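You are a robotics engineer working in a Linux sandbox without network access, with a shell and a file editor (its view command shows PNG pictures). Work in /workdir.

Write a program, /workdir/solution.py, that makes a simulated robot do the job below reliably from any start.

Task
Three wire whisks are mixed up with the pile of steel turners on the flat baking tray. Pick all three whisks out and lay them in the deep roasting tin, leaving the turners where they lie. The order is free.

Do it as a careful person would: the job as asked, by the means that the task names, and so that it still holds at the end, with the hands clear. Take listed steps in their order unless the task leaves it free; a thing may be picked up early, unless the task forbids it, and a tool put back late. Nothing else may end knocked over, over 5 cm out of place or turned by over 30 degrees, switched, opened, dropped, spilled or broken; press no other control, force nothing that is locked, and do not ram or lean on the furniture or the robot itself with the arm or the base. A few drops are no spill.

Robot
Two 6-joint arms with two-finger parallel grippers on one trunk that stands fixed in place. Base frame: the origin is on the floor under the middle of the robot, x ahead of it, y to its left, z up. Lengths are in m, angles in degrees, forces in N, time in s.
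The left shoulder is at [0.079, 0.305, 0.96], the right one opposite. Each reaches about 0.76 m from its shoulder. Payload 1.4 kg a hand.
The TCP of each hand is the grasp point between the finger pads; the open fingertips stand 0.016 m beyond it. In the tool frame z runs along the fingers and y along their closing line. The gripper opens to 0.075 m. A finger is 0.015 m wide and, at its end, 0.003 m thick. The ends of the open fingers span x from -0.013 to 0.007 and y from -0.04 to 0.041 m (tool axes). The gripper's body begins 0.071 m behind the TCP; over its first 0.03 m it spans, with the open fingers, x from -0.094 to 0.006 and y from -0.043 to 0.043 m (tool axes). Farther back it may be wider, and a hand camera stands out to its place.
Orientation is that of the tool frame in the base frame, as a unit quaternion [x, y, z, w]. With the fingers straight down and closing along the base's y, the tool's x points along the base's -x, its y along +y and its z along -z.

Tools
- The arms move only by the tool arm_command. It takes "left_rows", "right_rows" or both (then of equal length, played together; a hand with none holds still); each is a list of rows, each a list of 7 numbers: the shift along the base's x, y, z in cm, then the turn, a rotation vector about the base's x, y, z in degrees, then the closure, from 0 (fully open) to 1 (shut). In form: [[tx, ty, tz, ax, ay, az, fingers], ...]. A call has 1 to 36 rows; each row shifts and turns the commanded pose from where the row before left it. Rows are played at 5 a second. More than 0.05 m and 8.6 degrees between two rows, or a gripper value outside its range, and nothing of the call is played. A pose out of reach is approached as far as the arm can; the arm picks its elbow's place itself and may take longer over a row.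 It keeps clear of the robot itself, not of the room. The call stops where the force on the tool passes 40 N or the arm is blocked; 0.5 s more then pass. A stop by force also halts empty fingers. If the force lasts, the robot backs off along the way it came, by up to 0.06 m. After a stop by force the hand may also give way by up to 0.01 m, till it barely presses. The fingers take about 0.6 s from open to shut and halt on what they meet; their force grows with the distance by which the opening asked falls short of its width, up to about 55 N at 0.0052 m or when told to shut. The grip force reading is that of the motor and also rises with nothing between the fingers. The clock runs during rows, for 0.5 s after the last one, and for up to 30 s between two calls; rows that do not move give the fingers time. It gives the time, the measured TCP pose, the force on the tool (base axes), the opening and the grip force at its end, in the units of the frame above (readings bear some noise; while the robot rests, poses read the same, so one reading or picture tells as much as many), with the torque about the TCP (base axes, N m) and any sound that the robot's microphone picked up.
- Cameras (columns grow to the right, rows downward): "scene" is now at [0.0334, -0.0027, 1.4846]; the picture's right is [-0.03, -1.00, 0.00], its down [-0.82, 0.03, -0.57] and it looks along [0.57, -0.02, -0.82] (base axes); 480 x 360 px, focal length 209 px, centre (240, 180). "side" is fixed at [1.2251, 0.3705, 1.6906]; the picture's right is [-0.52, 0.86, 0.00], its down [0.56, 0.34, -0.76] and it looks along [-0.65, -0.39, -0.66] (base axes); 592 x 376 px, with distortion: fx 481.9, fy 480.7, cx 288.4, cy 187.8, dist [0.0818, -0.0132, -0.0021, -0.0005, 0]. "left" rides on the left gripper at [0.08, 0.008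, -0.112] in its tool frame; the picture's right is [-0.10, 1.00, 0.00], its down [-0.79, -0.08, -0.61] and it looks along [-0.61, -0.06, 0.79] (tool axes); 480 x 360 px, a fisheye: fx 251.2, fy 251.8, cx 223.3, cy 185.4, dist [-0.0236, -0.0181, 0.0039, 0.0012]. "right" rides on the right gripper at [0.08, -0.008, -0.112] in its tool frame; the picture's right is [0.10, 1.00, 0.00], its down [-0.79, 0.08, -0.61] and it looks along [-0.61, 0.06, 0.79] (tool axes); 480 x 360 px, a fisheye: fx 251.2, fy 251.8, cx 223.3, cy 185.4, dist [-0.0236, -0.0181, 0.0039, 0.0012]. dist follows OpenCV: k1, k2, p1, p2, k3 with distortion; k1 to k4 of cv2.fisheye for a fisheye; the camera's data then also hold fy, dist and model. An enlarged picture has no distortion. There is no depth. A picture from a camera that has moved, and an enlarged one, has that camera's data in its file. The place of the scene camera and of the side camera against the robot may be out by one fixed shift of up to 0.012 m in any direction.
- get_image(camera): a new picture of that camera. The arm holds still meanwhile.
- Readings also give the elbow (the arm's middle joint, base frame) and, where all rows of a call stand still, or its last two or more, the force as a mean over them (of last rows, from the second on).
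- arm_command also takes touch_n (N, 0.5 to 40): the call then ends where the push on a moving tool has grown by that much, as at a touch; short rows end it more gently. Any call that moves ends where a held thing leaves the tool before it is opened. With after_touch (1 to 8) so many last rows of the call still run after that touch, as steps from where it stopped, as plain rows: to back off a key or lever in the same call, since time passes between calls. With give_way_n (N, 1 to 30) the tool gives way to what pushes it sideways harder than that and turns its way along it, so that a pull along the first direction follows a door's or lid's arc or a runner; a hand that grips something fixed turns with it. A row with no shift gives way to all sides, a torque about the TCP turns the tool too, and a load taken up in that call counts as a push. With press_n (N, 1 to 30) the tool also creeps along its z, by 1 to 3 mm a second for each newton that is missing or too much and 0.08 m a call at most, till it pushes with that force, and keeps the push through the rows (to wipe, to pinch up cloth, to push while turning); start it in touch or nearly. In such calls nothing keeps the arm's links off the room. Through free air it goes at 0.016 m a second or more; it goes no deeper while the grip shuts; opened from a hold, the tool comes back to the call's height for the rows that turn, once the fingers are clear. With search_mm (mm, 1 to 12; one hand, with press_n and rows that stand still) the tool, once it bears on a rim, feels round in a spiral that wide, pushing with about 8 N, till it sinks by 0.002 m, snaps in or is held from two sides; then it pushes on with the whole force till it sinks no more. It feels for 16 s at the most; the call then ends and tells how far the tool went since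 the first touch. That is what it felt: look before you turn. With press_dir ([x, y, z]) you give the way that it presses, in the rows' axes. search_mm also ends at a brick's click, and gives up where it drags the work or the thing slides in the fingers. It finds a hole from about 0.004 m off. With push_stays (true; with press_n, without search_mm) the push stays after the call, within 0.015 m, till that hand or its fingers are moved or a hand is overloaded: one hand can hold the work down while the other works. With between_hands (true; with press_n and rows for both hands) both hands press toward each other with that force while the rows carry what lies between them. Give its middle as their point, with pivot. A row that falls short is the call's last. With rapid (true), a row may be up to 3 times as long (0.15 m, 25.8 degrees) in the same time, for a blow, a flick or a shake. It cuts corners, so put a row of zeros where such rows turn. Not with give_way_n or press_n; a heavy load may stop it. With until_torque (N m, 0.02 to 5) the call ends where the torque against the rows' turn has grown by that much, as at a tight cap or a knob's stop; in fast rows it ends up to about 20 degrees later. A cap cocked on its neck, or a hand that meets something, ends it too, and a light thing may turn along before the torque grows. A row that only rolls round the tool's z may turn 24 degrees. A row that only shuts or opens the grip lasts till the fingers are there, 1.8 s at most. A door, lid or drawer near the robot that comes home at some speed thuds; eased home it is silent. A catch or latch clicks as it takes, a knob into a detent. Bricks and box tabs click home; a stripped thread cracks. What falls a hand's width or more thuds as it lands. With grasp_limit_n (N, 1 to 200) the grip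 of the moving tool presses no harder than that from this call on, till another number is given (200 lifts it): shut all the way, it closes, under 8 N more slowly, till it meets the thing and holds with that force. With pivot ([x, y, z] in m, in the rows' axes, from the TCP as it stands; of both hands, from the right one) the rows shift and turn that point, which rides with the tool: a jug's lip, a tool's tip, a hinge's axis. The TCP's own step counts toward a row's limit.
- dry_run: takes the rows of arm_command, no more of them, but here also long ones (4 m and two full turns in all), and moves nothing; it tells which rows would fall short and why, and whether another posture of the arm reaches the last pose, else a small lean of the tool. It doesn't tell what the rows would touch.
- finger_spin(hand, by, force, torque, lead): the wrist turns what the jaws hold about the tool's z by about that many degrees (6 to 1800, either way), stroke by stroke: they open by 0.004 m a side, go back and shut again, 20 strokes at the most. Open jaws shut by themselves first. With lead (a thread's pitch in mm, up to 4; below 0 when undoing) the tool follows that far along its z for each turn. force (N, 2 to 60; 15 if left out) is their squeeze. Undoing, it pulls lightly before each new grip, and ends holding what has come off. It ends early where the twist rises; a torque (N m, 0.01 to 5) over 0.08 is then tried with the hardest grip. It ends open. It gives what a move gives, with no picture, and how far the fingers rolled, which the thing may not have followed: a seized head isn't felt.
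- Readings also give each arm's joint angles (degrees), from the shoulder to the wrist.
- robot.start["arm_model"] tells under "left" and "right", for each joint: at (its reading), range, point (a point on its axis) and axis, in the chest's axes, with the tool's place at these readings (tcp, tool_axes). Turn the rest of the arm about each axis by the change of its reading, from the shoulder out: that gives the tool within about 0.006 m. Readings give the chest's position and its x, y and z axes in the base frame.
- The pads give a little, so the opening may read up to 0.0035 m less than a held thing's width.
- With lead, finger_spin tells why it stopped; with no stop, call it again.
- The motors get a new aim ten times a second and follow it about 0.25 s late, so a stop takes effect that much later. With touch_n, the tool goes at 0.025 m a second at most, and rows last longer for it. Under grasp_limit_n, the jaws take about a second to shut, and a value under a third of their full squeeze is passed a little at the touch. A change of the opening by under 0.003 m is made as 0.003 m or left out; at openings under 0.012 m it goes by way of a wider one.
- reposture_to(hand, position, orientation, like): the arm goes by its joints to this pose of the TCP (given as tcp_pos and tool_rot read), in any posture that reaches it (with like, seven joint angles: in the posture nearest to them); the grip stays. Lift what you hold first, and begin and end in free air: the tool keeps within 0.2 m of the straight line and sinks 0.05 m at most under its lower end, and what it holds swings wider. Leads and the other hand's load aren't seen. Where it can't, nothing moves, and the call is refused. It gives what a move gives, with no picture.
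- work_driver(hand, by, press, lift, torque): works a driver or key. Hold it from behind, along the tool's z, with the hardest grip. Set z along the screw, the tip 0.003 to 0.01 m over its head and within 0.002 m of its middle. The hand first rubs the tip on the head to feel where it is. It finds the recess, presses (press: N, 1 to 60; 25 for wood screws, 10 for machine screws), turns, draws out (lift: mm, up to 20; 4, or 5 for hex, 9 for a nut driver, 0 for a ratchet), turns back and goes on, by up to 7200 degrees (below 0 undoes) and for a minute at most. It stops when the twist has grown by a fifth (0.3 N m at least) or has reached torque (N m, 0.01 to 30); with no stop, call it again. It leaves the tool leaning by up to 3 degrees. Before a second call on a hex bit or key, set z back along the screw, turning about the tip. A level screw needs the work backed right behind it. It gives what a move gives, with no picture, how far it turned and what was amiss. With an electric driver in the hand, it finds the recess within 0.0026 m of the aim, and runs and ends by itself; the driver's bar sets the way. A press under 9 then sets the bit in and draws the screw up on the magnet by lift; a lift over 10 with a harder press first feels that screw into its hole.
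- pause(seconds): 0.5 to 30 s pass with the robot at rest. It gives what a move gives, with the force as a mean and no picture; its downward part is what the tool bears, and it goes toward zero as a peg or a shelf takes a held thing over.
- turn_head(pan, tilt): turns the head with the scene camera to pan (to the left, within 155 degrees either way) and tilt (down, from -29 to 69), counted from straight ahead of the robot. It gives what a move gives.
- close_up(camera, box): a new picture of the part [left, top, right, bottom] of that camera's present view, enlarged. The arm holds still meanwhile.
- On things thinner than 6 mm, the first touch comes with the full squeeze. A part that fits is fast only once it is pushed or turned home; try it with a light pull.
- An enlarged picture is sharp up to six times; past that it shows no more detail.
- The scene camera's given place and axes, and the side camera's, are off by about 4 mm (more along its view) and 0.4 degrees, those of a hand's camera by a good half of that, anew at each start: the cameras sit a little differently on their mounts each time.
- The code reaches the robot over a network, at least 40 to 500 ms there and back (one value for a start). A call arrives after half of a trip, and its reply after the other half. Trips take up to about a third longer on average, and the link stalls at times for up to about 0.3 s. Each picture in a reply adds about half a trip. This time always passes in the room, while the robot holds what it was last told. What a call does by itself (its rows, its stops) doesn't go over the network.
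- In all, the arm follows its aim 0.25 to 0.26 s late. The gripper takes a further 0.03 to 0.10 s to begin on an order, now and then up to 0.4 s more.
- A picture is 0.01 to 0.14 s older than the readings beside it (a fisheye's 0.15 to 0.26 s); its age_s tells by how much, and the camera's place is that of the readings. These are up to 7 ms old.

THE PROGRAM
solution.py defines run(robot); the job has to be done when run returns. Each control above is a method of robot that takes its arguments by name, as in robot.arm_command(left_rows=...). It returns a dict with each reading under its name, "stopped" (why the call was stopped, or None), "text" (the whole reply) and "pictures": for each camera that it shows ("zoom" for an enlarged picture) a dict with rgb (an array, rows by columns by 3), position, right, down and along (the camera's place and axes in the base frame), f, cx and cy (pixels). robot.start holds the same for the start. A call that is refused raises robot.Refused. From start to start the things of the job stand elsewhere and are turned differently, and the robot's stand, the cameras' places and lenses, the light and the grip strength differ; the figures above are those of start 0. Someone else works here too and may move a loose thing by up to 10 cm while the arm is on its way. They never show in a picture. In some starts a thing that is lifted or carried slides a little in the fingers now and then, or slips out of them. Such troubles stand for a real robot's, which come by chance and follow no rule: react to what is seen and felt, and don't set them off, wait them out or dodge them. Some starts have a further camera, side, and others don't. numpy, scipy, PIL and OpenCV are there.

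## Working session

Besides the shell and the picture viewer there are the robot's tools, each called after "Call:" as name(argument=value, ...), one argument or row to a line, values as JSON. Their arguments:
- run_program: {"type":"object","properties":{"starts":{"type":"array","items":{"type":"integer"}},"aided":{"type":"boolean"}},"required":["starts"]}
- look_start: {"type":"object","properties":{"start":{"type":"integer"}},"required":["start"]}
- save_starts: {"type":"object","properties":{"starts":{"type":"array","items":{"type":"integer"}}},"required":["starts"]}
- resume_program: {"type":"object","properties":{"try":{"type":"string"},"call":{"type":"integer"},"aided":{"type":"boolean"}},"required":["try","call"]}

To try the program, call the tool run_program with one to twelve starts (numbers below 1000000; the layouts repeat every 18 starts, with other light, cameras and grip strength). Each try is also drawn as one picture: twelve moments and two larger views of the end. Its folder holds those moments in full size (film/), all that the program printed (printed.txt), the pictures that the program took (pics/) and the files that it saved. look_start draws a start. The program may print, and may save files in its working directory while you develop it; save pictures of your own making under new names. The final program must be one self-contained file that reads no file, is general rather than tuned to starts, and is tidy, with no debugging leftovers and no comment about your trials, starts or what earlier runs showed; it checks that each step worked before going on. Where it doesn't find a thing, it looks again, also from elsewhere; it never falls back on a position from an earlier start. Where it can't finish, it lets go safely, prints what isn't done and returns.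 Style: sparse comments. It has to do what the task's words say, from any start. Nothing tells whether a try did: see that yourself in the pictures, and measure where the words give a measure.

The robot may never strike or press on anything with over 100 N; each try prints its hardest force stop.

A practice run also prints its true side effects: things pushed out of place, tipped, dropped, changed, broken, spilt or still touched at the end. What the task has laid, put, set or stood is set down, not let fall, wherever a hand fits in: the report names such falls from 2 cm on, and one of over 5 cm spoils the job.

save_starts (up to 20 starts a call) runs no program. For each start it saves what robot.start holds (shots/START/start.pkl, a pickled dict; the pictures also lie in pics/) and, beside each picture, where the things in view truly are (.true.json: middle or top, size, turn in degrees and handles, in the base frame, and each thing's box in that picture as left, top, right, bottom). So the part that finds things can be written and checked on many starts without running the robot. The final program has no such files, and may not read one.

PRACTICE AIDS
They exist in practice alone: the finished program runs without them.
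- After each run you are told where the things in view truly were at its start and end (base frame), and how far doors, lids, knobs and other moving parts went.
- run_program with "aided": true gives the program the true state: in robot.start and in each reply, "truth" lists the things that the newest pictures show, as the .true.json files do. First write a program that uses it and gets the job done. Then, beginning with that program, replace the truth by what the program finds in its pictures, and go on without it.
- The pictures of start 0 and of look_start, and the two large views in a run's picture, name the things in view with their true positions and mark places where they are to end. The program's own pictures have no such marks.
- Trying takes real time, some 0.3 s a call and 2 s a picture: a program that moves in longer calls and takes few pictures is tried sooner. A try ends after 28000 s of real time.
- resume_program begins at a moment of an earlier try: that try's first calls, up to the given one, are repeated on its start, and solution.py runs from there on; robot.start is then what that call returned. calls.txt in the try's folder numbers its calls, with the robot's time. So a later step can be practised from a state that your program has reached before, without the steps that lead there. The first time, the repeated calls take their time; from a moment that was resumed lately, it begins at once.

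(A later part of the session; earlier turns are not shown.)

View /workdir/dev/m1.png

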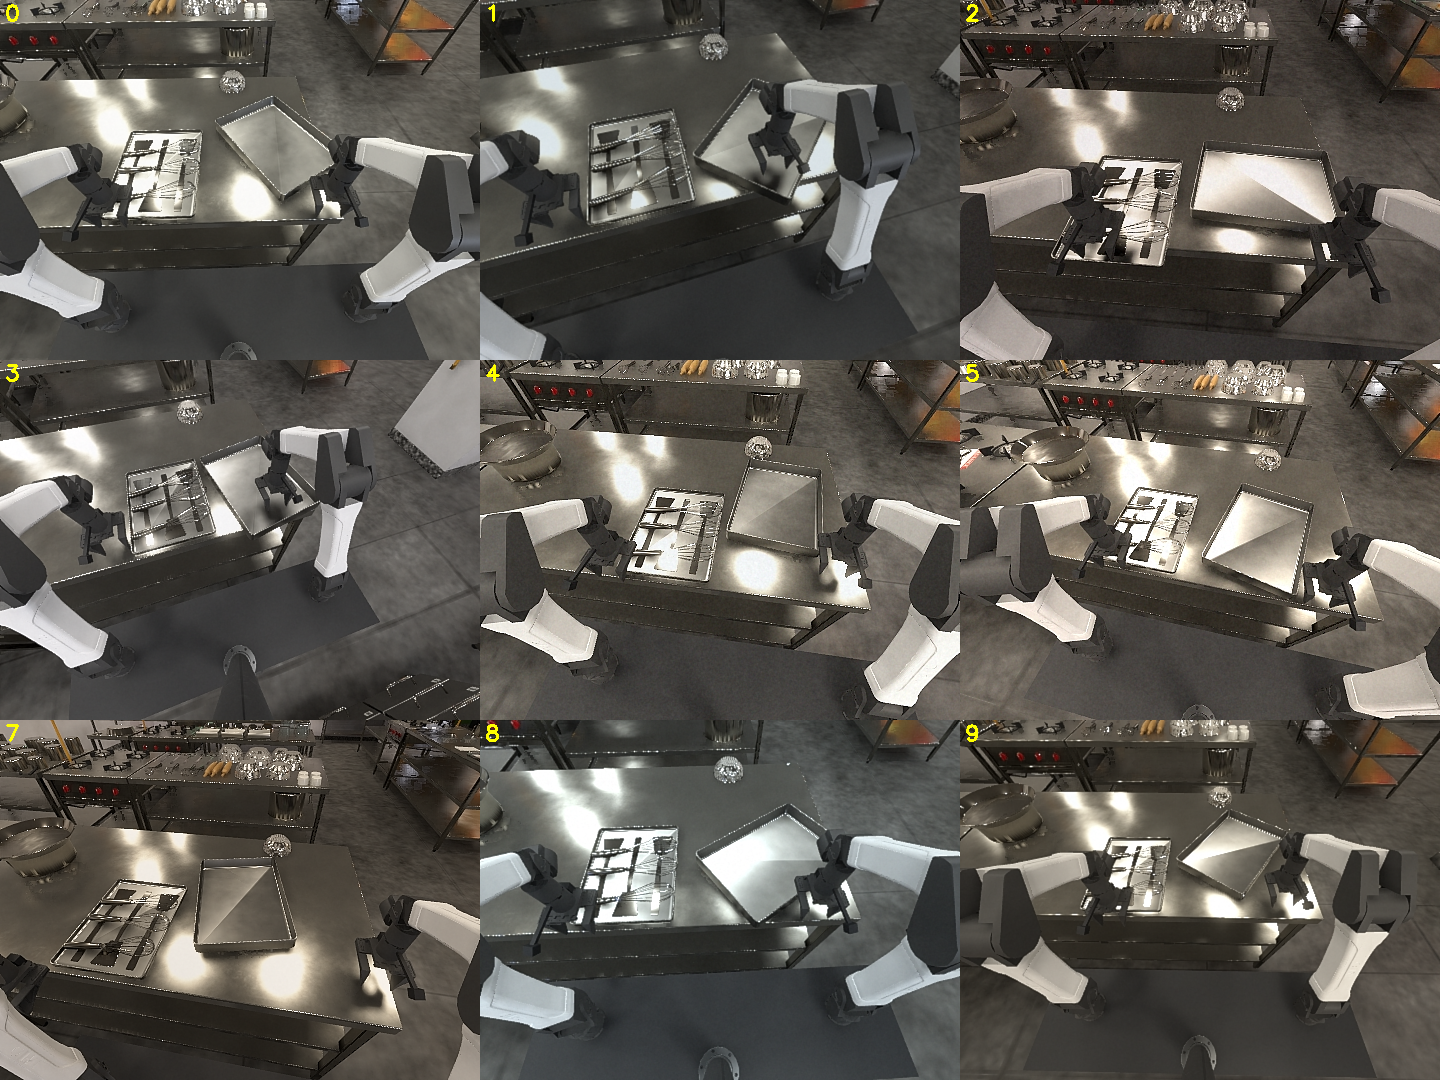

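View /workdir/dev/m2.png

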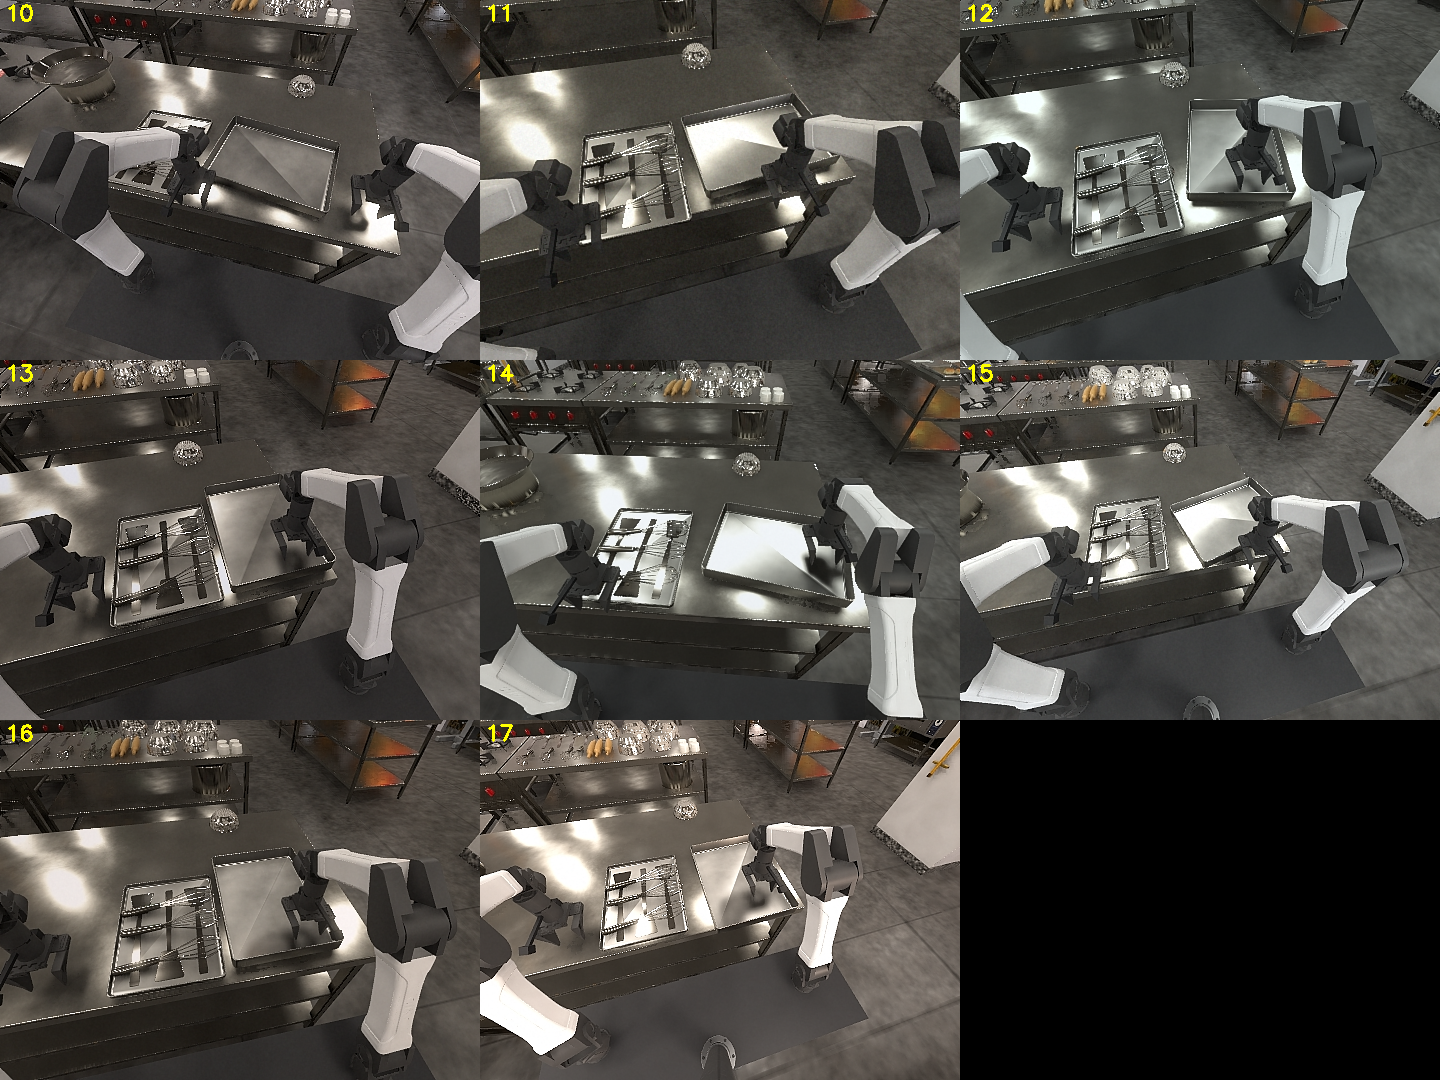

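```bash
cd /workdir && cat > solution.py <<'E'
import numpy as np, pickle
def proj(c,p):
    d=np.array(p)-c['position']
    z=d@c['along']
    return np.array([c['cx']+c['f']*(d@c['right'])/z, c['cy']+c['f']*(d@c['down'])/z])
def run(robot):
    s=robot.start
    print(s.keys()); print(s['truth'])
    r=robot.arm_command(left_rows=[[0,0,4,0,0,0,0]]*4,right_rows=[[0,0,4,0,0,0,0]]*4)
    print(r['text'], r.keys(), list(r.get('pictures',{})))
    l=np.array([0.25,0.6,1.08])-r['left_tcp_pos']; rr=np.array([0.25,-0.6,1.08])-r['right_tcp_pos']
    r=robot.arm_command(left_rows=[[*(l*10),0,0,0,0]]*10,right_rows=[[*(rr*10),0,0,0,0]]*10)
    print(r['text'])
    r=robot.get_image(camera='scene'); print(r['text'], r['truth'])
    c=r['pictures']['scene']
    T={t['name']:t for t in r['truth']} if isinstance(r['truth'],list) else None
    for name in ('baking tray','roasting tin'):
        u,v=proj(c,T[name]['centre'])
        for w in (90,40):
            r=robot.close_up(camera='scene',box=[u-w,v-w*.75,u+w,v+w*.75])
            print(r['text'], {k:(v if k!='rgb' else v.shape) for k,v in r['pictures']['zoom'].items()})
    u,v=proj(c,T['baking tray']['centre'])
    r=robot.close_up(camera='scene',box=[u-55,v-55,u+55,v+55])
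    print(r['text'], {k:(v if k!='rgb' else v.shape) for k,v in r['pictures']['zoom'].items()})
    r=robot.close_up(camera='scene',box=[u-45,v-35,u+35,v+25])
    r=robot.close_up(camera='scene',box=[u-45,v-5,u+35,v+55])
    c=s['pictures']['side']
    u,v=proj(c,T['baking tray']['centre'])
    r=robot.close_up(camera='side',box=[u-120,v-90,u+120,v+90])
    print(r['text'], {k:(v if k!='rgb' else v.shape) for k,v in r['pictures']['zoom'].items()})
    r=robot.dry_run(left_rows=[[25,-30,-15,0,0,0,0],[15,0,0,0,0,0,0]])
    print(r)
E
```

```text
(no output)
```

Call:
run_program(
  starts=[0],
  aided=true,
)

```text
start 0: the program ran to its end; ended at 5 s after 12 calls; force stops 0; side effects: none; picture: runs/002_start0/film.png
truly, at the start (base frame, m): whisk middle [0.591, 0.277, 0.895], turned -87.0 degrees; sheet top [0.632, -0.172, 0.864], turned -148.0 degrees; whisk middle [0.499, 0.27, 0.9], turned -90.0 degrees; whisk middle [0.394, 0.278, 0.896], turned -86.0 degrees; turner middle [0.505, 0.278, 0.87], turned -180.0 degrees; turner middle [0.505, 0.368, 0.87], turned 0.0 degrees; baking tray middle [0.515, 0.279, 0.87], turned 0.0 degrees; turner middle [0.505, 0.188, 0.87], turned 0.0 degrees; roasting tin middle [0.632, -0.172, 0.885], turned -148.0 degrees
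truly, at the end (base frame, m): whisk middle [0.591, 0.277, 0.895], turned -87.0 degrees; sheet top [0.632, -0.172, 0.864], turned -148.0 degrees; whisk middle [0.497, 0.263, 0.9], turned -90.0 degrees; whisk middle [0.394, 0.278, 0.896], turned -86.0 degrees; turner middle [0.505, 0.278, 0.87], turned -180.0 degrees; turner middle [0.505, 0.368, 0.87], turned 0.0 degrees; baking tray middle [0.515, 0.279, 0.87], turned 0.0 degrees; turner middle [0.505, 0.188, 0.87], turned 0.0 degrees; roasting tin middle [0.632, -0.172, 0.885], turned -148.0 degrees
}
6.00 times; it has an f, cx and cy of its own {'position': array([ 0.0334, -0.0027,  1.4846]), 'right': array([-0.0343, -0.9994,  0.    ]), 'down': array([-0.8201,  0.0282, -0.5715]), 'along': array([ 0.5711, -0.0196, -0.8206]), 'f': 1254.4, 'cx': 17.4, 'cy': 409.2, 'age_s': 0.031, 'rgb': (360, 480, 3)}
3.27 times; it has an f, cx and cy of its own {'position': array([ 0.0334, -0.0027,  1.4846]), 'right': array([-0.0343, -0.9994,  0.    ]), 'down': array([-0.8201,  0.0282, -0.5715]), 'along': array([ 0.5711, -0.0196, -0.8206]), 'f': 684.2, 'cx': 503.5, 'cy': 211.7, 'age_s': 0.054, 'rgb': (360, 480, 3)}
2.12 times; it has an f, cx and cy of its own {'position': array([1.2251, 0.3705, 1.6906]), 'right': array([-0.5166,  0.8563,  0.    ]), 'down': array([ 0.5613,  0.3386, -0.7552]), 'along': array([-0.6467, -0.3901, -0.6555]), 'f': 1022.5, 'cx': 15.7, 'cy': 2.6, 'age_s': 0.102, 'rgb': (380, 592, 3)}
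{'stopped': None, 'text': 'left hand would fall short: row 1, 2 (row 1: joint 4 at its end (1 is at the shoulder); short by 0.094 m and 0.0 degrees; no clear posture reaches the last pose from here)', 'left hand would fall short': 'row 1, 2 (row 1: joint 4 at its end (1 is at the shoulder); short by 0.094 m and 0.0 degrees; no clear posture reaches the last pose from here)', 'truth': [{'name': 'whisk', 'centre': [0.591, 0.277, 0.895], 'size': [0.292, 0.064, 0.055], 'yaw': -87.0, 'tilt': 7, 'foot_top_z': [0.862, 0.928]}, {'name': 'sheet', 'top': [0.632, -0.172, 0.864], 'size': [0.434, 0.314], 'yaw': -148.0}, {'name': 'whisk', 'centre': [0.497, 0.263, 0.9], 'size': [0.292, 0.064, 0.055], 'yaw': -90.0, 'tilt': 3, 'foot_top_z': [0.87, 0.93]}, {'name': 'whisk', 'centre': [0.394, 0.278, 0.896], 'size': [0.292, 0.064, 0.055], 'yaw': -86.0, 'tilt': 3, 'foot_top_z': [0.863, 0.928]}, {'name': 'turner', 'centre': [0.505, 0.278, 0.87], 'size': [0.33, 0.077, 0.012], 'yaw': -180.0, 'tilt': 0, 'foot_top_z': [0.864, 0.876]}, {'name': 'turner', 'centre': [0.505, 0.368, 0.87], 'size': [0.33, 0.077, 0.012], 'yaw': 0.0, 'tilt': 0, 'foot_top_z': [0.864, 0.876]}, {'name': 'baking tray', 'centre': [0.515, 0.279, 0.87], 'size': [0.4, 0.3, 0.02], 'yaw': 0.0, 'tilt': 0, 'foot_top_z': [0.86, 0.88]}, {'name': 'turner', 'centre': [0.505, 0.188, 0.87], 'size': [0.33, 0.077, 0.012], 'yaw': 0.0, 'tilt': 0, 'foot_top_z': [0.864, 0.876]}, {'name': 'roasting tin', 'centre': [0.632, -0.172, 0.885], 'size': [0.44, 0.32, 0.05], 'yaw': -148.0, 'tilt': 0, 'foot_top_z': [0.86, 0.91]}], 'pictures': {}}
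```

```bash
cd /workdir && ls -R runs/002_start0 | head -60; cat runs/002_start0/calls.txt; cut -c1-600 runs/002_start0/printed.txt | head -70
```

```text
runs/002_start0:
calls.txt
film
film.png
pics
printed.txt
solution.py

runs/002_start0/film:
00_0s.png
01_0s.png
02_0s.png
03_3s.png
04_3s.png
05_3s.png
06_3s.png
07_3s.png
08_3s.png
09_5s.png
10_5s.png
11_5s.png

runs/002_start0/pics:
000_left.json
000_left.png
000_right.json
000_right.png
000_scene.json
000_scene.png
000_side.json
000_side.png
003_scene.json
003_scene.png
004_zoom.json
004_zoom.png
005_zoom.json
005_zoom.png
006_zoom.json
006_zoom.png
007_zoom.json
007_zoom.png
008_zoom.json
008_zoom.png
009_zoom.json
009_zoom.png
010_zoom.json
010_zoom.png
011_zoom.json
011_zoom.png
1 1.4 s arm_command
2 2.3 s arm_command
3 2.5 s get_image
4 2.8 s close_up
5 3.1 s close_up
6 3.3 s close_up
7 3.6 s close_up
8 3.9 s close_up
9 4.2 s close_up
10 4.4 s close_up
11 4.7 s close_up
12 5.0 s dry_run
dict_keys(['stopped', 'text', 't', 'left_tcp_pos', 'left_tool_rot', 'left_wrist_force', 'left_wrist_torque', 'left_grip_width', 'left_grip_force', 'left_joint angles', 'left_elbow', 'right_tcp_pos', 'right_tool_rot', 'right_wrist_force', 'right_wrist_torque', 'right_grip_width', 'right_grip_force', 'right_joint angles', 'right_elbow', 'chest position', 'chest axes', 'head pan, tilt', 'truth', 'pictures', 'arm_model'])
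[{'name': 'whisk', 'centre': [0.591, 0.277, 0.895], 'size': [0.292, 0.064, 0.055], 'yaw': -87.0, 'tilt': 7, 'foot_top_z': [0.862, 0.928]}, {'name': 'sheet', 'top': [0.632, -0.172, 0.864], 'size': [0.434, 0.314], 'yaw': -148.0}, {'name': 'whisk', 'centre': [0.499, 0.27, 0.9], 'size': [0.292, 0.064, 0.055], 'yaw': -90.0, 'tilt': 3, 'foot_top_z': [0.87, 0.931]}, {'name': 'whisk', 'centre': [0.394, 0.278, 0.896], 'size': [0.292, 0.064, 0.055], 'yaw': -86.0, 'tilt': 3, 'foot_top_z': [0.863, 0.928]}, {'name': 'turner', 'centre': [0.505, 0.278, 0.87], 'size': [0.33, 0.077, 0.012], 'yaw': -180.0, 'til
t: 1.4
left_tcp_pos: [0.2924, 0.376, 1.0346]
left_tool_rot: [0.004, 1.0, -0.001, 0.005]
left_wrist_force: [-3.5, -2.3, -4.6]
left_wrist_torque: [-0.02, -0.05, 0.02]
left_grip_width: 0.075
left_grip_force: 0.0
left_joint angles: [-15.5, 3.8, 0.0, 88.1, 87.6, 89.8, -15.9]
left_elbow: [0.0961, 0.3098, 1.223]
left hand out of reach, approached as far as the arm can: row 4 (row 4: joint 4 at its end (1 is at the shoulder); short by 0.01 m and 0.0 degrees)
right_tcp_pos: [0.3063, -0.2967, 1.0356]
right_tool_rot: [-0.007, 1.0, 0.004, 0.005]
right_wrist_force: [-5.1, -0.8, -3.7]
right_wrist_torque: [0.05, -0.05, -0.01]
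right_grip_width: 0.075
right_grip_force: 0.1
right_joint angles: [0.5, 4.6, 0.0, 87.0, 87.8, 89.6, -0.3]
right_elbow: [0.101, -0.2999, 1.2232]
right hand out of reach, approached as far as the arm can: row 4 (row 4: joint 4 at its end (1 is at the shoulder); short by 0.01 m and 0.0 degrees)
left joints allow a turn about the tool's z of: [100.0, -140.0]
right joints allow a turn about the tool's z of: [120.0, -120.0]
chest position: [0.0001, 0.0001, 0.96]
chest axes: [[1.0, 0.0, 0.0], [0.0, 1.0, 0.0], [0.0, 0.0, 1.0]]
head pan, tilt: [-2.0, 55.1] dict_keys(['stopped', 'text', 't', 'left_tcp_pos', 'left_tool_rot', 'left_wrist_force', 'left_wrist_torque', 'left_grip_width', 'left_grip_force', 'left_joint angles', 'left_elbow', 'left hand out of reach, approached as far as the arm can', 'right_tcp_pos', 'right_tool_rot', 'right_wrist_force', 'right_wrist_torque', 'right_grip_width', 'right_grip_force', 'right_joint angles', 'right_elbow', 'right hand out of reach, approached as far as the arm can', "left joints allow a turn about the tool's z of", "right joints allow a turn about the tool's z of", 'chest posit
t: 2.3
left_tcp_pos: [0.2911, 0.3873, 1.0353]
left_tool_rot: [0.003, 1.0, 0.001, 0.007]
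left_wrist_force: [-2.1, -1.9, -1.9]
left_wrist_torque: [0.02, 0.0, 0.03]
left_grip_width: 0.075
left_grip_force: 0.0
left_joint angles: [-17.6, 4.1, 0.0, 87.6, 87.6, 89.8, -18.0]
left_elbow: [0.0971, 0.312, 1.2229]
left hand out of reach, approached as far as the arm can: row 1 (row 1: joint 4 at its end (1 is at the shoulder); short by 0.012 m and 0.0 degrees)
right_tcp_pos: [0.3057, -0.316, 1.0357]
right_tool_rot: [-0.006, 1.0, 0.003, 0.006]
right_wrist_force: [0.2, 0.7, 0.9]
right_wrist_torque: [-0.01, 0.0, -0.05]
right_grip_width: 0.075
right_grip_force: 0.2
right_joint angles: [-3.2, 4.5, 0.0, 87.0, 87.8, 89.6, -4.0]
right_elbow: [0.1011, -0.3021, 1.223]
right hand out of reach, approached as far as the arm can: row 1 (row 1: joint 4 at its end (1 is at the shoulder); short by 0.011 m and 0.0 degrees)
left joints allow a turn about the tool's z of: [100.0, -140.0]
right joints allow a turn about the tool's z of: [120.0, -110.0]
chest position: [0.0001, 0.0001, 0.96]
chest axes: [[1.0, 0.0, 0.0], [0.0, 1.0, 0.0], [0.0, 0.0, 1.0]]
head pan, tilt: [-2.0, 55.1]
taken [{'name': 'whisk', 'centre': [0.591, 0.277, 0.895], 'size': [0.292, 0.064, 0.055], 'yaw': -87.0, 'tilt': 7, 'foot_top_z': [0.862, 0.928]}, {'name': 'sheet', 'top': [0.632, -0.172, 0.864], 'size': [0.434, 0.314], 'yaw': -148.0}, {'name': 'whisk', 'centre': [0.498, 0.267, 0.9], 'size': [0.292, 0.064, 0.055], 'yaw': -90.0, 'tilt': 3, 'foot_top_z': [0.87, 0.93]}, {'name': 'whisk', 'centre': [0.394, 0.278, 0.896], 'size': [0.292, 0.064, 0.055], 'yaw': -86.0, 'tilt': 3, 'foot_top_z': [0.863, 0.928]}, {'name': 'turner', 'centre': [0.505, 0.278, 0.87], 'size': [0.33, 0.077, 0.012], 'yaw': -180.0
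2.67 times; it has an f, cx and cy of its own {'position': array([ 0.0334, -0.0027,  1.4846]), 'right': array([-0.0343, -0.9994,  0.    ]), 'down': array([-0.8201,  0.0282, -0.5715]), 'along': array([ 0.5711, -0.0196, -0.8206]), 'f': 557.5, 'cx': 454.7, 'cy': 205.9, 'age_s': 0.043, 'rgb': (360, 480, 3)}
6.00 times; it has an f, cx and cy of its own {'position': array([ 0.0334, -0.0027,  1.4846]), 'right': array([-0.0343, -0.9994,  0.    ]), 'down': array([-0.8201,  0.0282, -0.5715]), 'along': array([ 0.5711, -0.0196, -0.8206]), 'f': 1254.4, 'cx': 723.0, 'cy': 238.2, 'age_s': 0.036, 'rgb': (360, 480, 3)}
2.67 times; it has an f, cx and cy of its own {'position': array([ 0.0334, -0.0027,  1.4846]), 'right': array([-0.0343, -0.9994,  0.    ]), 'down': array([-0.8201,  0.0282, -0.5715]), 'along': array([ 0.5711, -0.0196, -0.8206]), 'f': 557.5, 'cx': 141.1, 'cy': 281.9, 'age_s': 0.042, 'rgb': (360, 480, 3)}
6.00 times; it has an f, cx and cy of its own {'position': array([ 0.0334, -0.0027,  1.4846]), 'right': array([-0.0343, -0.9994,  0.    ]), 'down': array([-0.8201,  0.0282, -0.5715]), 'along': array([ 0.5711, -0.0196, -0.8206]), 'f': 1254.4, 'cx': 17.4, 'cy': 409.2, 'age_s': 0.031, 'rgb': (360, 480, 3)}
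3.27 times; it has an f, cx and cy of its own {'position': array([ 0.0334, -0.0027,  1.4846]), 'right': array([-0.0343, -0.9994,  0.    ]), 'down': array([-0.8201,  0.0282, -0.5715]), 'along': array([ 0.5711, -0.0196, -0.8206]), 'f': 684.2, 'cx': 503.5, 'cy': 211.7, 'age_s': 0.054, 'rgb': (360, 480, 3)}
2.12 times; it has an f, cx and cy of its own {'position': array([1.2251, 0.3705, 1.6906]), 'right': array([-0.5166,  0.8563,  0.    ]), 'down': array([ 0.5613,  0.3386, -0.7552]), 'along': array([-0.6467, -0.3901, -0.6555]), 'f': 1022.5, 'cx': 15.7, 'cy': 2.6, 'age_s': 0.102, 'rgb': (380, 592, 3)}
{'stopped': None, 'text': 'left hand would fall short: row 1, 2 (row 1: joint 4 at its end (1 is at the shoulder); short by 0.094 m and 0.0 degrees; no clear posture reaches the last pose from here)', 'left hand would fall short': 'row 1, 2 (row 1: joint 4 at its end (1 is at the shoulder); short by 0.094 m and 0.0 degrees; no clear posture reaches the last pose from here)', 'truth': [{'name': 'whisk', 'centre': [0.591, 0.277, 0.895], 'size': [0.292, 0.064, 0.055], 'yaw': -87.0, 'tilt': 7, 'foot_top_z': [0.862, 0.928]}, {'name': 'sheet', 'top': [0.632, -0.172, 0.864], 'size': [0.434, 0.314], '
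```

View /workdir/runs/002_start0/film.png

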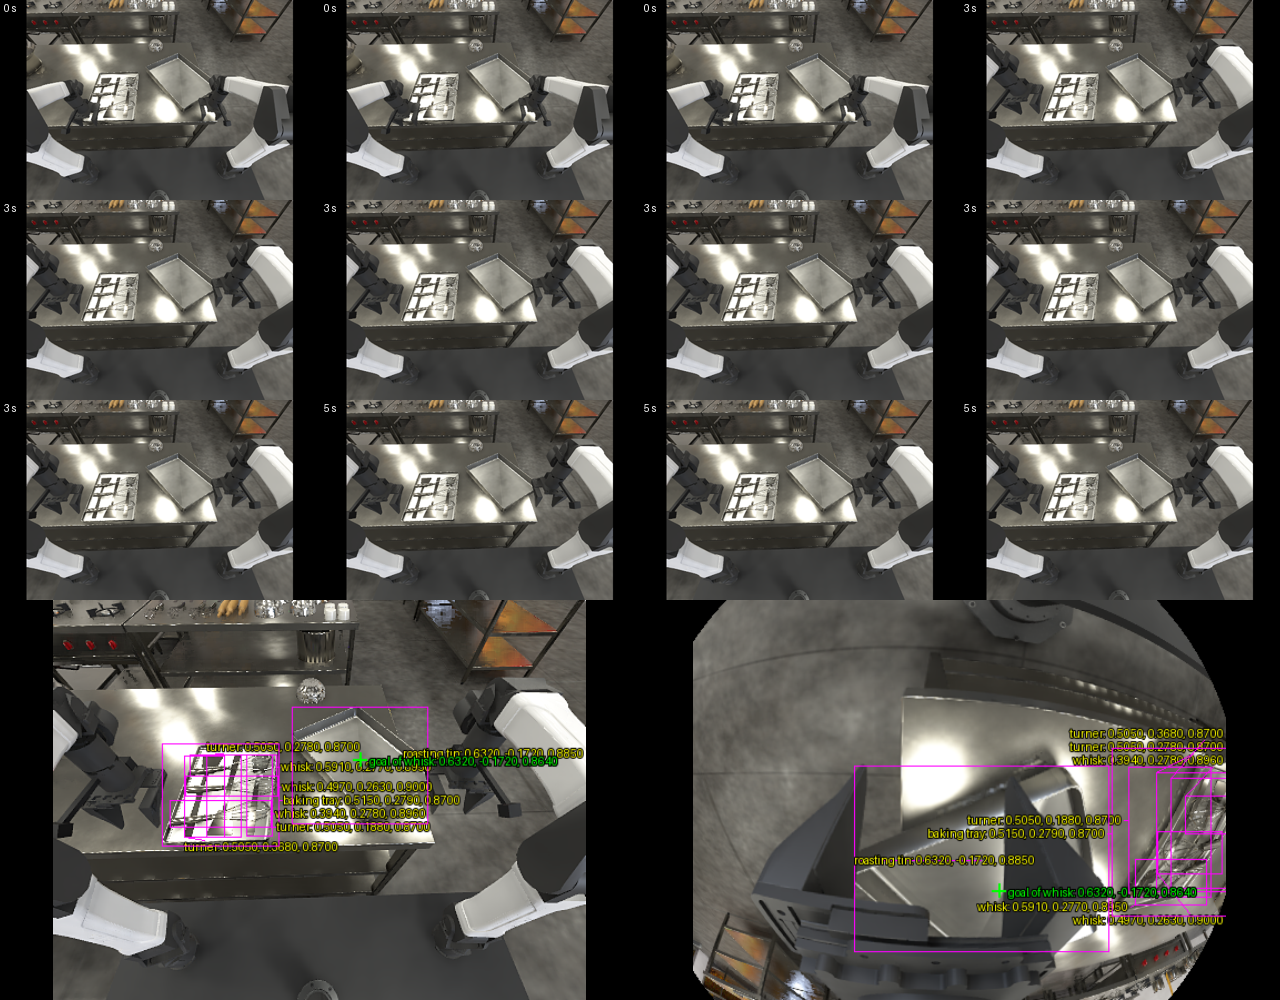

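```bash
cd /workdir && cat > dev/tile.py <<'E'
import sys,cv2,numpy as np
out=sys.argv[1]; nc=int(sys.argv[2]); sc=float(sys.argv[3])
ims=[cv2.imread(f) for f in sys.argv[4:]]
ims=[cv2.resize(i,None,fx=sc,fy=sc,interpolation=cv2.INTER_CUBIC if sc>1 else cv2.INTER_AREA) for i in ims]
for i,f in zip(ims,sys.argv[4:]): cv2.putText(i,'/'.join(f.split('/')[-3:])[-32:],(3,12),0,0.4,(0,255,255),1)
h=max(i.shape[0] for i in ims); w=max(i.shape[1] for i in ims)
ims=[np.pad(i,((0,h-i.shape[0]),(0,w-i.shape[1]),(0,0))) for i in ims]
while len(ims)%nc: ims.append(ims[0]*0)
cv2.imwrite(out,np.vstack([np.hstack(ims[i:i+nc]) for i in range(0,len(ims),nc)]))
E
python3 dev/tile.py dev/t.png 2 1.5 runs/002_start0/pics/{004,009,010,011,006,005}_zoom.png
```

```text
(no output)
```

View /workdir/dev/t.png

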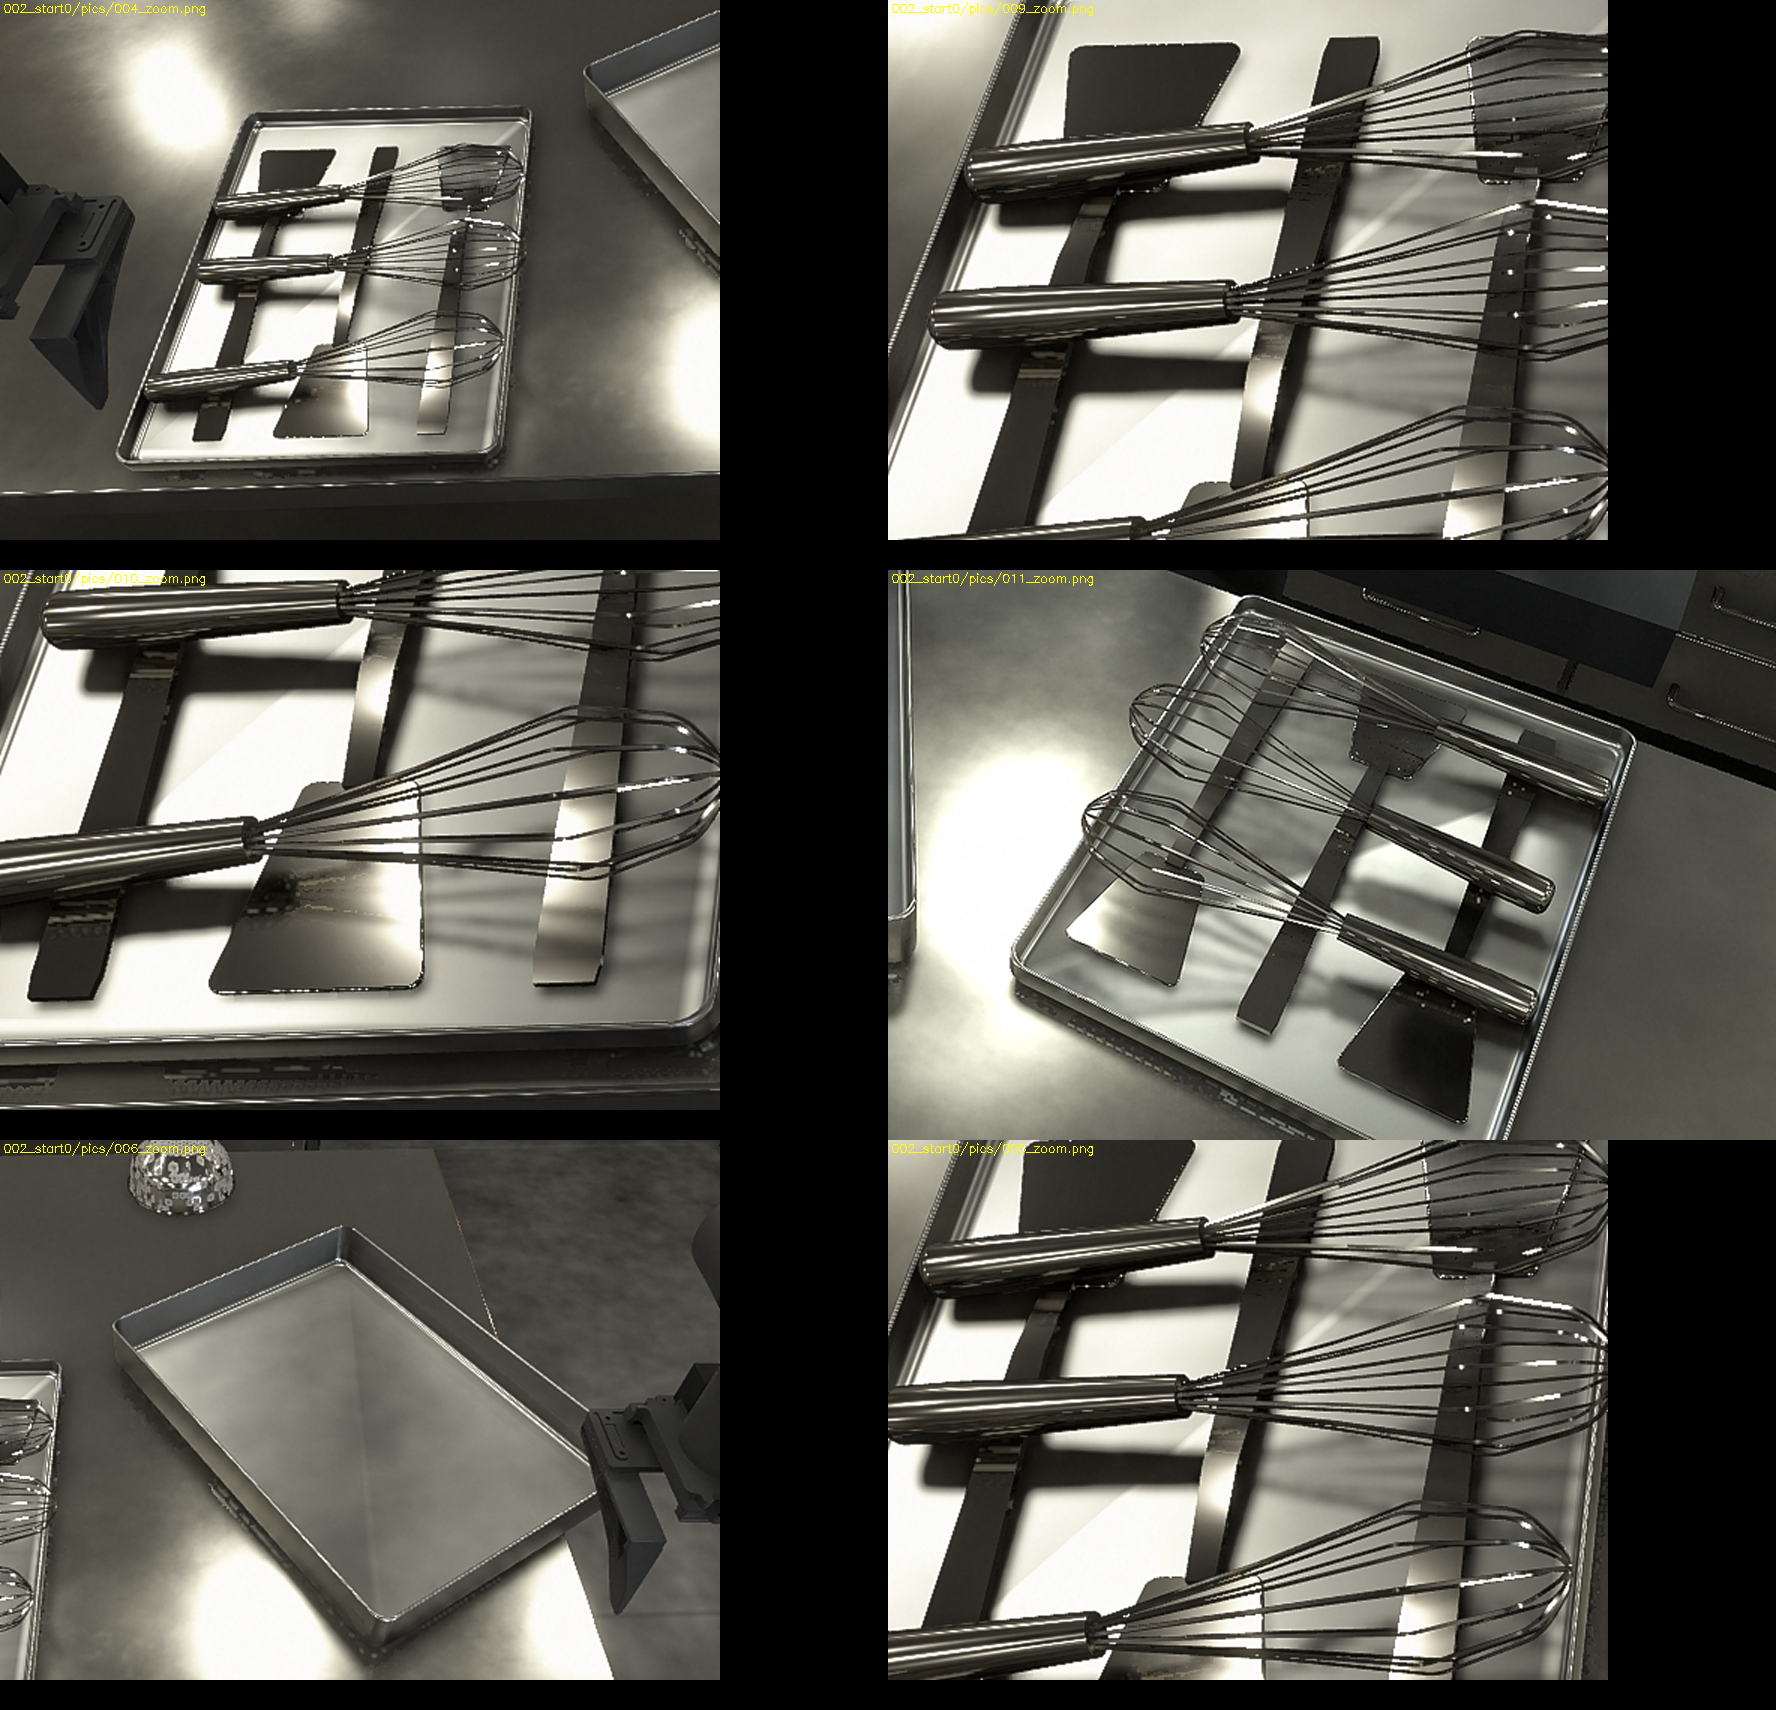

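```bash
cd /workdir && cat > dev/kin0.py <<'E'
import pickle,os,numpy as np
from scipy.spatial.transform import Rotation as Ro
from scipy.optimize import least_squares
D=[]
for s in sorted(int(s) for s in os.listdir('shots')):
    d=pickle.load(open(f'shots/{s}/start.pkl','rb'))
    for h in('left','right'):
        m=d['arm_model'][h]; D.append((h,m,d))
def fkm(m,q):
    p=np.array(m['tcp']);R=np.array(m['tool_axes']).T
    for i in range(6,-1,-1):
        a=np.array(m['axis'][i]);
        if not a.any(): continue
        r=Ro.from_rotvec(a/np.linalg.norm(a)*np.radians(q[i]-m['at'][i])).as_matrix()
        o=np.array(m['point'][i]); p=o+r@(p-o); R=r@R
    return p+[0,0,.96],R
def fk(h,q,P):
    r0,l1,l2,off,l3,l4,tx=P
    sg=1 if h=='left' else -1
    q=np.radians(q)
    R=Ro.from_euler('z',-sg*q[0]).as_matrix()
    p=np.array([.06,.3*sg,.96])+R@[r0,0,0]
    Y=lambda a:Ro.from_euler('y',a).as_matrix()
    p=p+R@Y(q[1])@[0,0,l1]
    p=p+R@Y(q[1]+q[3]-np.radians(off))@[0,0,l2]
    R=R@Y(q[1]+q[3]+q[4])
    p=p+R@[0,0,l3]
    R=R@Ro.from_euler('x',-sg*(q[5]-np.pi/2)).as_matrix()@Ro.from_euler('z',-sg*q[6]).as_matrix()
    return p+R@[tx,0,l4],R
rng=np.random.default_rng(0)
S=[(h,m,np.array([rng.uniform(-60,60),rng.uniform(0,70),0,rng.uniform(20,130),rng.uniform(-30,80),rng.uniform(40,140),rng.uniform(-110,110)])) for h,m,d in D for k in range(5)]
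def res(P):
    return np.concatenate([fk(h,q,P)[0]-fkm(m,q)[0] for h,m,q in S])
r=least_squares(res,[.02,.264,.252,13.75,.0737,.167,.044]); print(r.x,np.abs(r.fun).max())
print(max(np.abs(fk(h,q,r.x)[1]-fkm(m,q)[1]).max() for h,m,q in S))
for h,m,d in D[:6]: print(fk(h,d[h+'_joint angles'],r.x)[0].round(4),d[h+'_tcp_pos'])
E
python3 dev/kin0.py
```

```text
[ 0.0199922   0.2639963   0.25223941 13.76271353  0.07400128  0.16630477
  0.04399389] 0.00017806176895907022
0.00027670486141466444
[0.2939 0.3768 0.8845] [0.294, 0.3767, 0.8849]
[ 0.3071 -0.2978  0.8846] [0.3072, -0.2977, 0.8845]
[0.3928 0.3026 0.8899] [0.3929, 0.3028, 0.8901]
[ 0.3975 -0.2981  0.8859] [0.3973, -0.2977, 0.8855]
[0.3057 0.2986 0.8844] [0.306, 0.2986, 0.8845]
[ 0.3066 -0.3017  0.8843] [0.3062, -0.3017, 0.8842]
```

```bash
cd /workdir && cat > dev/lib0.py <<'E'
import numpy as np, pickle
from scipy.spatial.transform import Rotation as Ro, Slerp
SIDE={'left':1,'right':-1}
R0,L1,L2,BEND,L3,L4,TX=0.02,0.264,0.25224,np.radians(13.763),0.074,0.1663,0.044
def rot(ax,a): return Ro.from_euler(ax,a).as_matrix()
def fk(h,q):
    az,a,e,w,b,c=q
    R=rot('z',az)
    p=np.array([.06,.3*SIDE[h],.96])+R@[R0+L1*np.sin(a)+L2*np.sin(a+e-BEND)+L3*np.sin(a+e+w),0,L1*np.cos(a)+L2*np.cos(a+e-BEND)+L3*np.cos(a+e+w)]
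    R=Ro.from_euler('ZYX',[az,a+e+w,b]).as_matrix()@rot('z',c)
    return p+R@[TX,0,L4],R
def ik(h,p,R):
    p6=p-R@np.array([TX,0,L4])-[.06,.3*SIDE[h],.96]
    az=np.arctan2(p6[...,1],p6[...,0]); c,s=np.cos(az),np.sin(az)
    row1=-s[...,None]*R[...,0,:]+c[...,None]*R[...,1,:]
    pitch=np.arctan2(c*R[...,0,2]+s*R[...,1,2],R[...,2,2])%(2*np.pi)
    r=np.hypot(p6[...,0],p6[...,1])-L3*np.sin(pitch)-R0; z=p6[...,2]-L3*np.cos(pitch)
    ce=(r*r+z*z-L1*L1-L2*L2)/(2*L1*L2)
    e=np.arccos(np.clip(ce,-1,1))
    a=np.arctan2(r,z)-np.arctan2(L2*np.sin(e),L1+L2*np.cos(e))
    return np.stack([az,a,e+BEND,pitch-a-e-BEND,-np.arcsin(np.clip(row1[...,2],-1,1)),np.arctan2(row1[...,0],row1[...,1])],-1)
def proj(c,p):
    d=np.array(p)-c['position']
    x,y,z=d@c['right'],d@c['down'],d@c['along']
    if c.get('model')=='fisheye':
        r=np.hypot(x,y); th=np.arctan2(r,z); k=c['dist']
        s=th*(1+k[0]*th**2+k[1]*th**4+k[2]*th**6+k[3]*th**8)/np.maximum(r,1e-9)
        return np.stack([c['cx']+c['f']*x*s,c['cy']+c['fy']*y*s],-1)
    return np.stack([c['cx']+c['f']*x/z, c['cy']+c.get('fy',c['f'])*y/z],-1)
def grasp_R(yaw,roll,lean,flip):
    # whisk axis (to the head) at yaw; tool x along flip*axis
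    R=rot('z',yaw)@rot('x',roll)@rot('y',-lean)@np.diag([1.,-1,-1])
    return R if flip>0 else R@np.diag([-1.,-1,1])
class Bot:
    def __init__(s,robot):
        s.r=robot; s.last=robot.start; s.cmd={h:s.pose(h) for h in SIDE}; s.grip={h:0 for h in SIDE}; s.log=[]
    def pose(s,h): return np.array(s.last[h+'_tcp_pos']),Ro.from_quat(s.last[h+'_tool_rot']).as_matrix()
    def play(s,paths,**kw):
        n=max(len(p) for p in paths.values())
        for k in range(0,n,36):
            rows={}
            for h,P in paths.items():
                P=P+[P[-1]]*(n-len(P)); rr=[]
                for p,R in P[k:k+36]:
                    rr.append([*((p-s.cmd[h][0])*100),*Ro.from_matrix(R@s.cmd[h][1].T).as_rotvec(degrees=True),s.grip[h]]); s.cmd[h]=(p,R)
                rows[h+'_rows']=[[float(v) for v in r] for r in rr]
            s.last=s.r.arm_command(**rows,**kw)
        for h in paths:
            p,R=s.pose(h)
            print('t',s.last['t'],h,'cmd',s.cmd[h][0].round(4),'err mm',((p-s.cmd[h][0])*1000).round(1),'deg',Ro.from_matrix(R@s.cmd[h][1].T).as_rotvec(degrees=True).round(1),'F',s.last[h+'_wrist_force'],'w',s.last[h+'_grip_width'],s.last[h+'_grip_force'],'q',s.last[h+'_joint angles'],s.last['stopped'],[k+str(v) for k,v in s.last.items() if 'reach' in k or 'sound' in k])
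    def line(s,h,p,R=None,step=.03,st=6):
        p0,R0_=s.cmd[h]; R=R0_ if R is None else R; p=np.array(p)
        rv=Ro.from_matrix(R@R0_.T).as_rotvec()
        n=int(max(1,np.ceil(np.linalg.norm(p-p0)/step),np.ceil(np.degrees(np.linalg.norm(rv))/st)))
        return [(p0+(p-p0)*t,Ro.from_rotvec(rv*t).as_matrix()@R0_) for t in np.arange(1,n+1)/n]
    def jpath(s,h,p,R):
        q0=ik(h,*s.cmd[h]); q1=ik(h,np.array(p),R)
        for n in range(1,200):
            P=[fk(h,q0+(q1-q0)*t) for t in np.arange(0,n+1)/n]
            if all(np.linalg.norm(a[0]-b[0])<.035 and Ro.from_matrix(a[1]@b[1].T).magnitude()<np.radians(7) for a,b in zip(P,P[1:])): return P[1:]
    def shot(s,cam,centre=None,size=None,tag=''):
        if centre is None:
            r=s.r.get_image(camera=cam); pic=r['pictures'][cam]; s.cams=getattr(s,'cams',{}); s.cams[cam]=pic
        else:
            c=getattr(s,'cams',{}).get(cam) or s.r.start['pictures'][cam]
            u,v=proj(c,centre); w=max(40,c['f']*size/2/((np.array(centre)-c['position'])@c['along'])); H,W=c['rgb'].shape[:2]; hh=w*H/W
            u=np.clip(u,w,W-w); v=np.clip(v,hh,H-hh)
            r=s.r.close_up(camera=cam,box=[float(u-w),float(v-hh),float(u+w),float(v+hh)]); pic=r['pictures']['zoom']
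        s.log.append(dict(tag=tag,cam=cam,pic=pic,truth=r.get('truth'),state={k:v for k,v in s.last.items() if k not in('pictures','truth')}))
        return r
    def save(s): pickle.dump(s.log,open('log.pkl','wb'))
    def park(s,hs=('left','right')):
        s.play({h:s.line(h,s.cmd[h][0]*[1,1,0]+[0,0,1.0]) for h in hs})
        s.play({h:s.jpath(h,*fk(h,np.radians([85*SIDE[h],-5,85,70,0,0]))) for h in hs})
E
cat dev/lib0.py > solution.py; cat >> solution.py <<'E'
def run(robot):
    b=Bot(robot)
    b.park()
    for k in range(2): b.play({'left':[b.cmd['left']]*2})
    r=b.shot('scene')
    W=sorted([t for t in r['truth'] if t['name']=='whisk'],key=lambda t:t['centre'][0])
    h='left'
    # gripper shape
    for name,R,p in (('side',grasp_R(-np.pi/2,np.radians(55),0,-1),[.6,.1,1.08]),('front',grasp_R(-np.pi/2,np.radians(0),np.radians(80),-1),[.42,-.1,1.08]),('front2',rot('y',np.radians(35))@np.array([[0,0,-1],[1,0,0],[0,-1,0]]).T@np.eye(3),None)):
        if p is None: continue
        print(name,np.degrees(ik(h,np.array(p),R)).round(0))
        b.play({h:b.jpath(h,p,R)})
        for g in (0,0.67):
            b.grip[h]=g; b.play({h:[b.cmd[h]]*4})
            b.shot('scene',np.array(p)-R[:,2]*.08,.4,name); b.shot('side',np.array(p)-R[:,2]*.08,.45,name)
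            b.shot('left',tag=name)
        b.grip[h]=0
    for w,flip,roll in ((W[1],-1,10),(W[1],1,10),(W[2],-1,20)):
        yaw=np.radians(w['yaw']); a=np.array([np.cos(yaw),np.sin(yaw),0])
        R=grasp_R(yaw,np.radians(roll),0,flip); g=np.array(w['centre'])-a*.05-[0,0,.008]
        print(np.degrees(ik(h,g,R)).round(0),np.degrees(ik(h,g-R[:,2]*.1,R)).round(0))
        b.play({h:b.jpath(h,g-R[:,2]*.1,R)})
        b.shot('left',tag='pre10')
        b.play({h:b.line(h,g-R[:,2]*.05,R)})
        b.shot('left',tag='pre5')
        b.shot('scene',g,.4,'pre5'); b.shot('side',g,.4,'pre5')
        b.play({h:b.line(h,g-R[:,2]*.1,R)})
    b.save()
E
python3 - <<'E'
exec(open('/workdir/dev/lib0.py').read())
q=np.radians([20,10,100,40,15,-70]); print(np.degrees(ik('left',*fk('left',q))))
print(fk('left',np.radians([85,-5,85,70,0,0])))
print(grasp_R(-np.pi/2,np.radians(20),0,-1).round(2))
print(grasp_R(-np.pi/2,0,np.radians(20),-1).round(2))
E
```

```text
[ 20.  10. 100.  40.  15. -70.]
(array([0.08700877, 0.60871165, 1.0945307 ]), array([[-0.07547909, -0.9961947 ,  0.04357787],
       [-0.86272992,  0.08715574,  0.49809735],
       [-0.5       ,  0.        , -0.8660254 ]]))
[[-0.    0.94  0.34]
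 [ 1.    0.    0.  ]
 [ 0.    0.34 -0.94]]
[[-0.    1.    0.  ]
 [ 0.94  0.   -0.34]
 [-0.34  0.   -0.94]]
```

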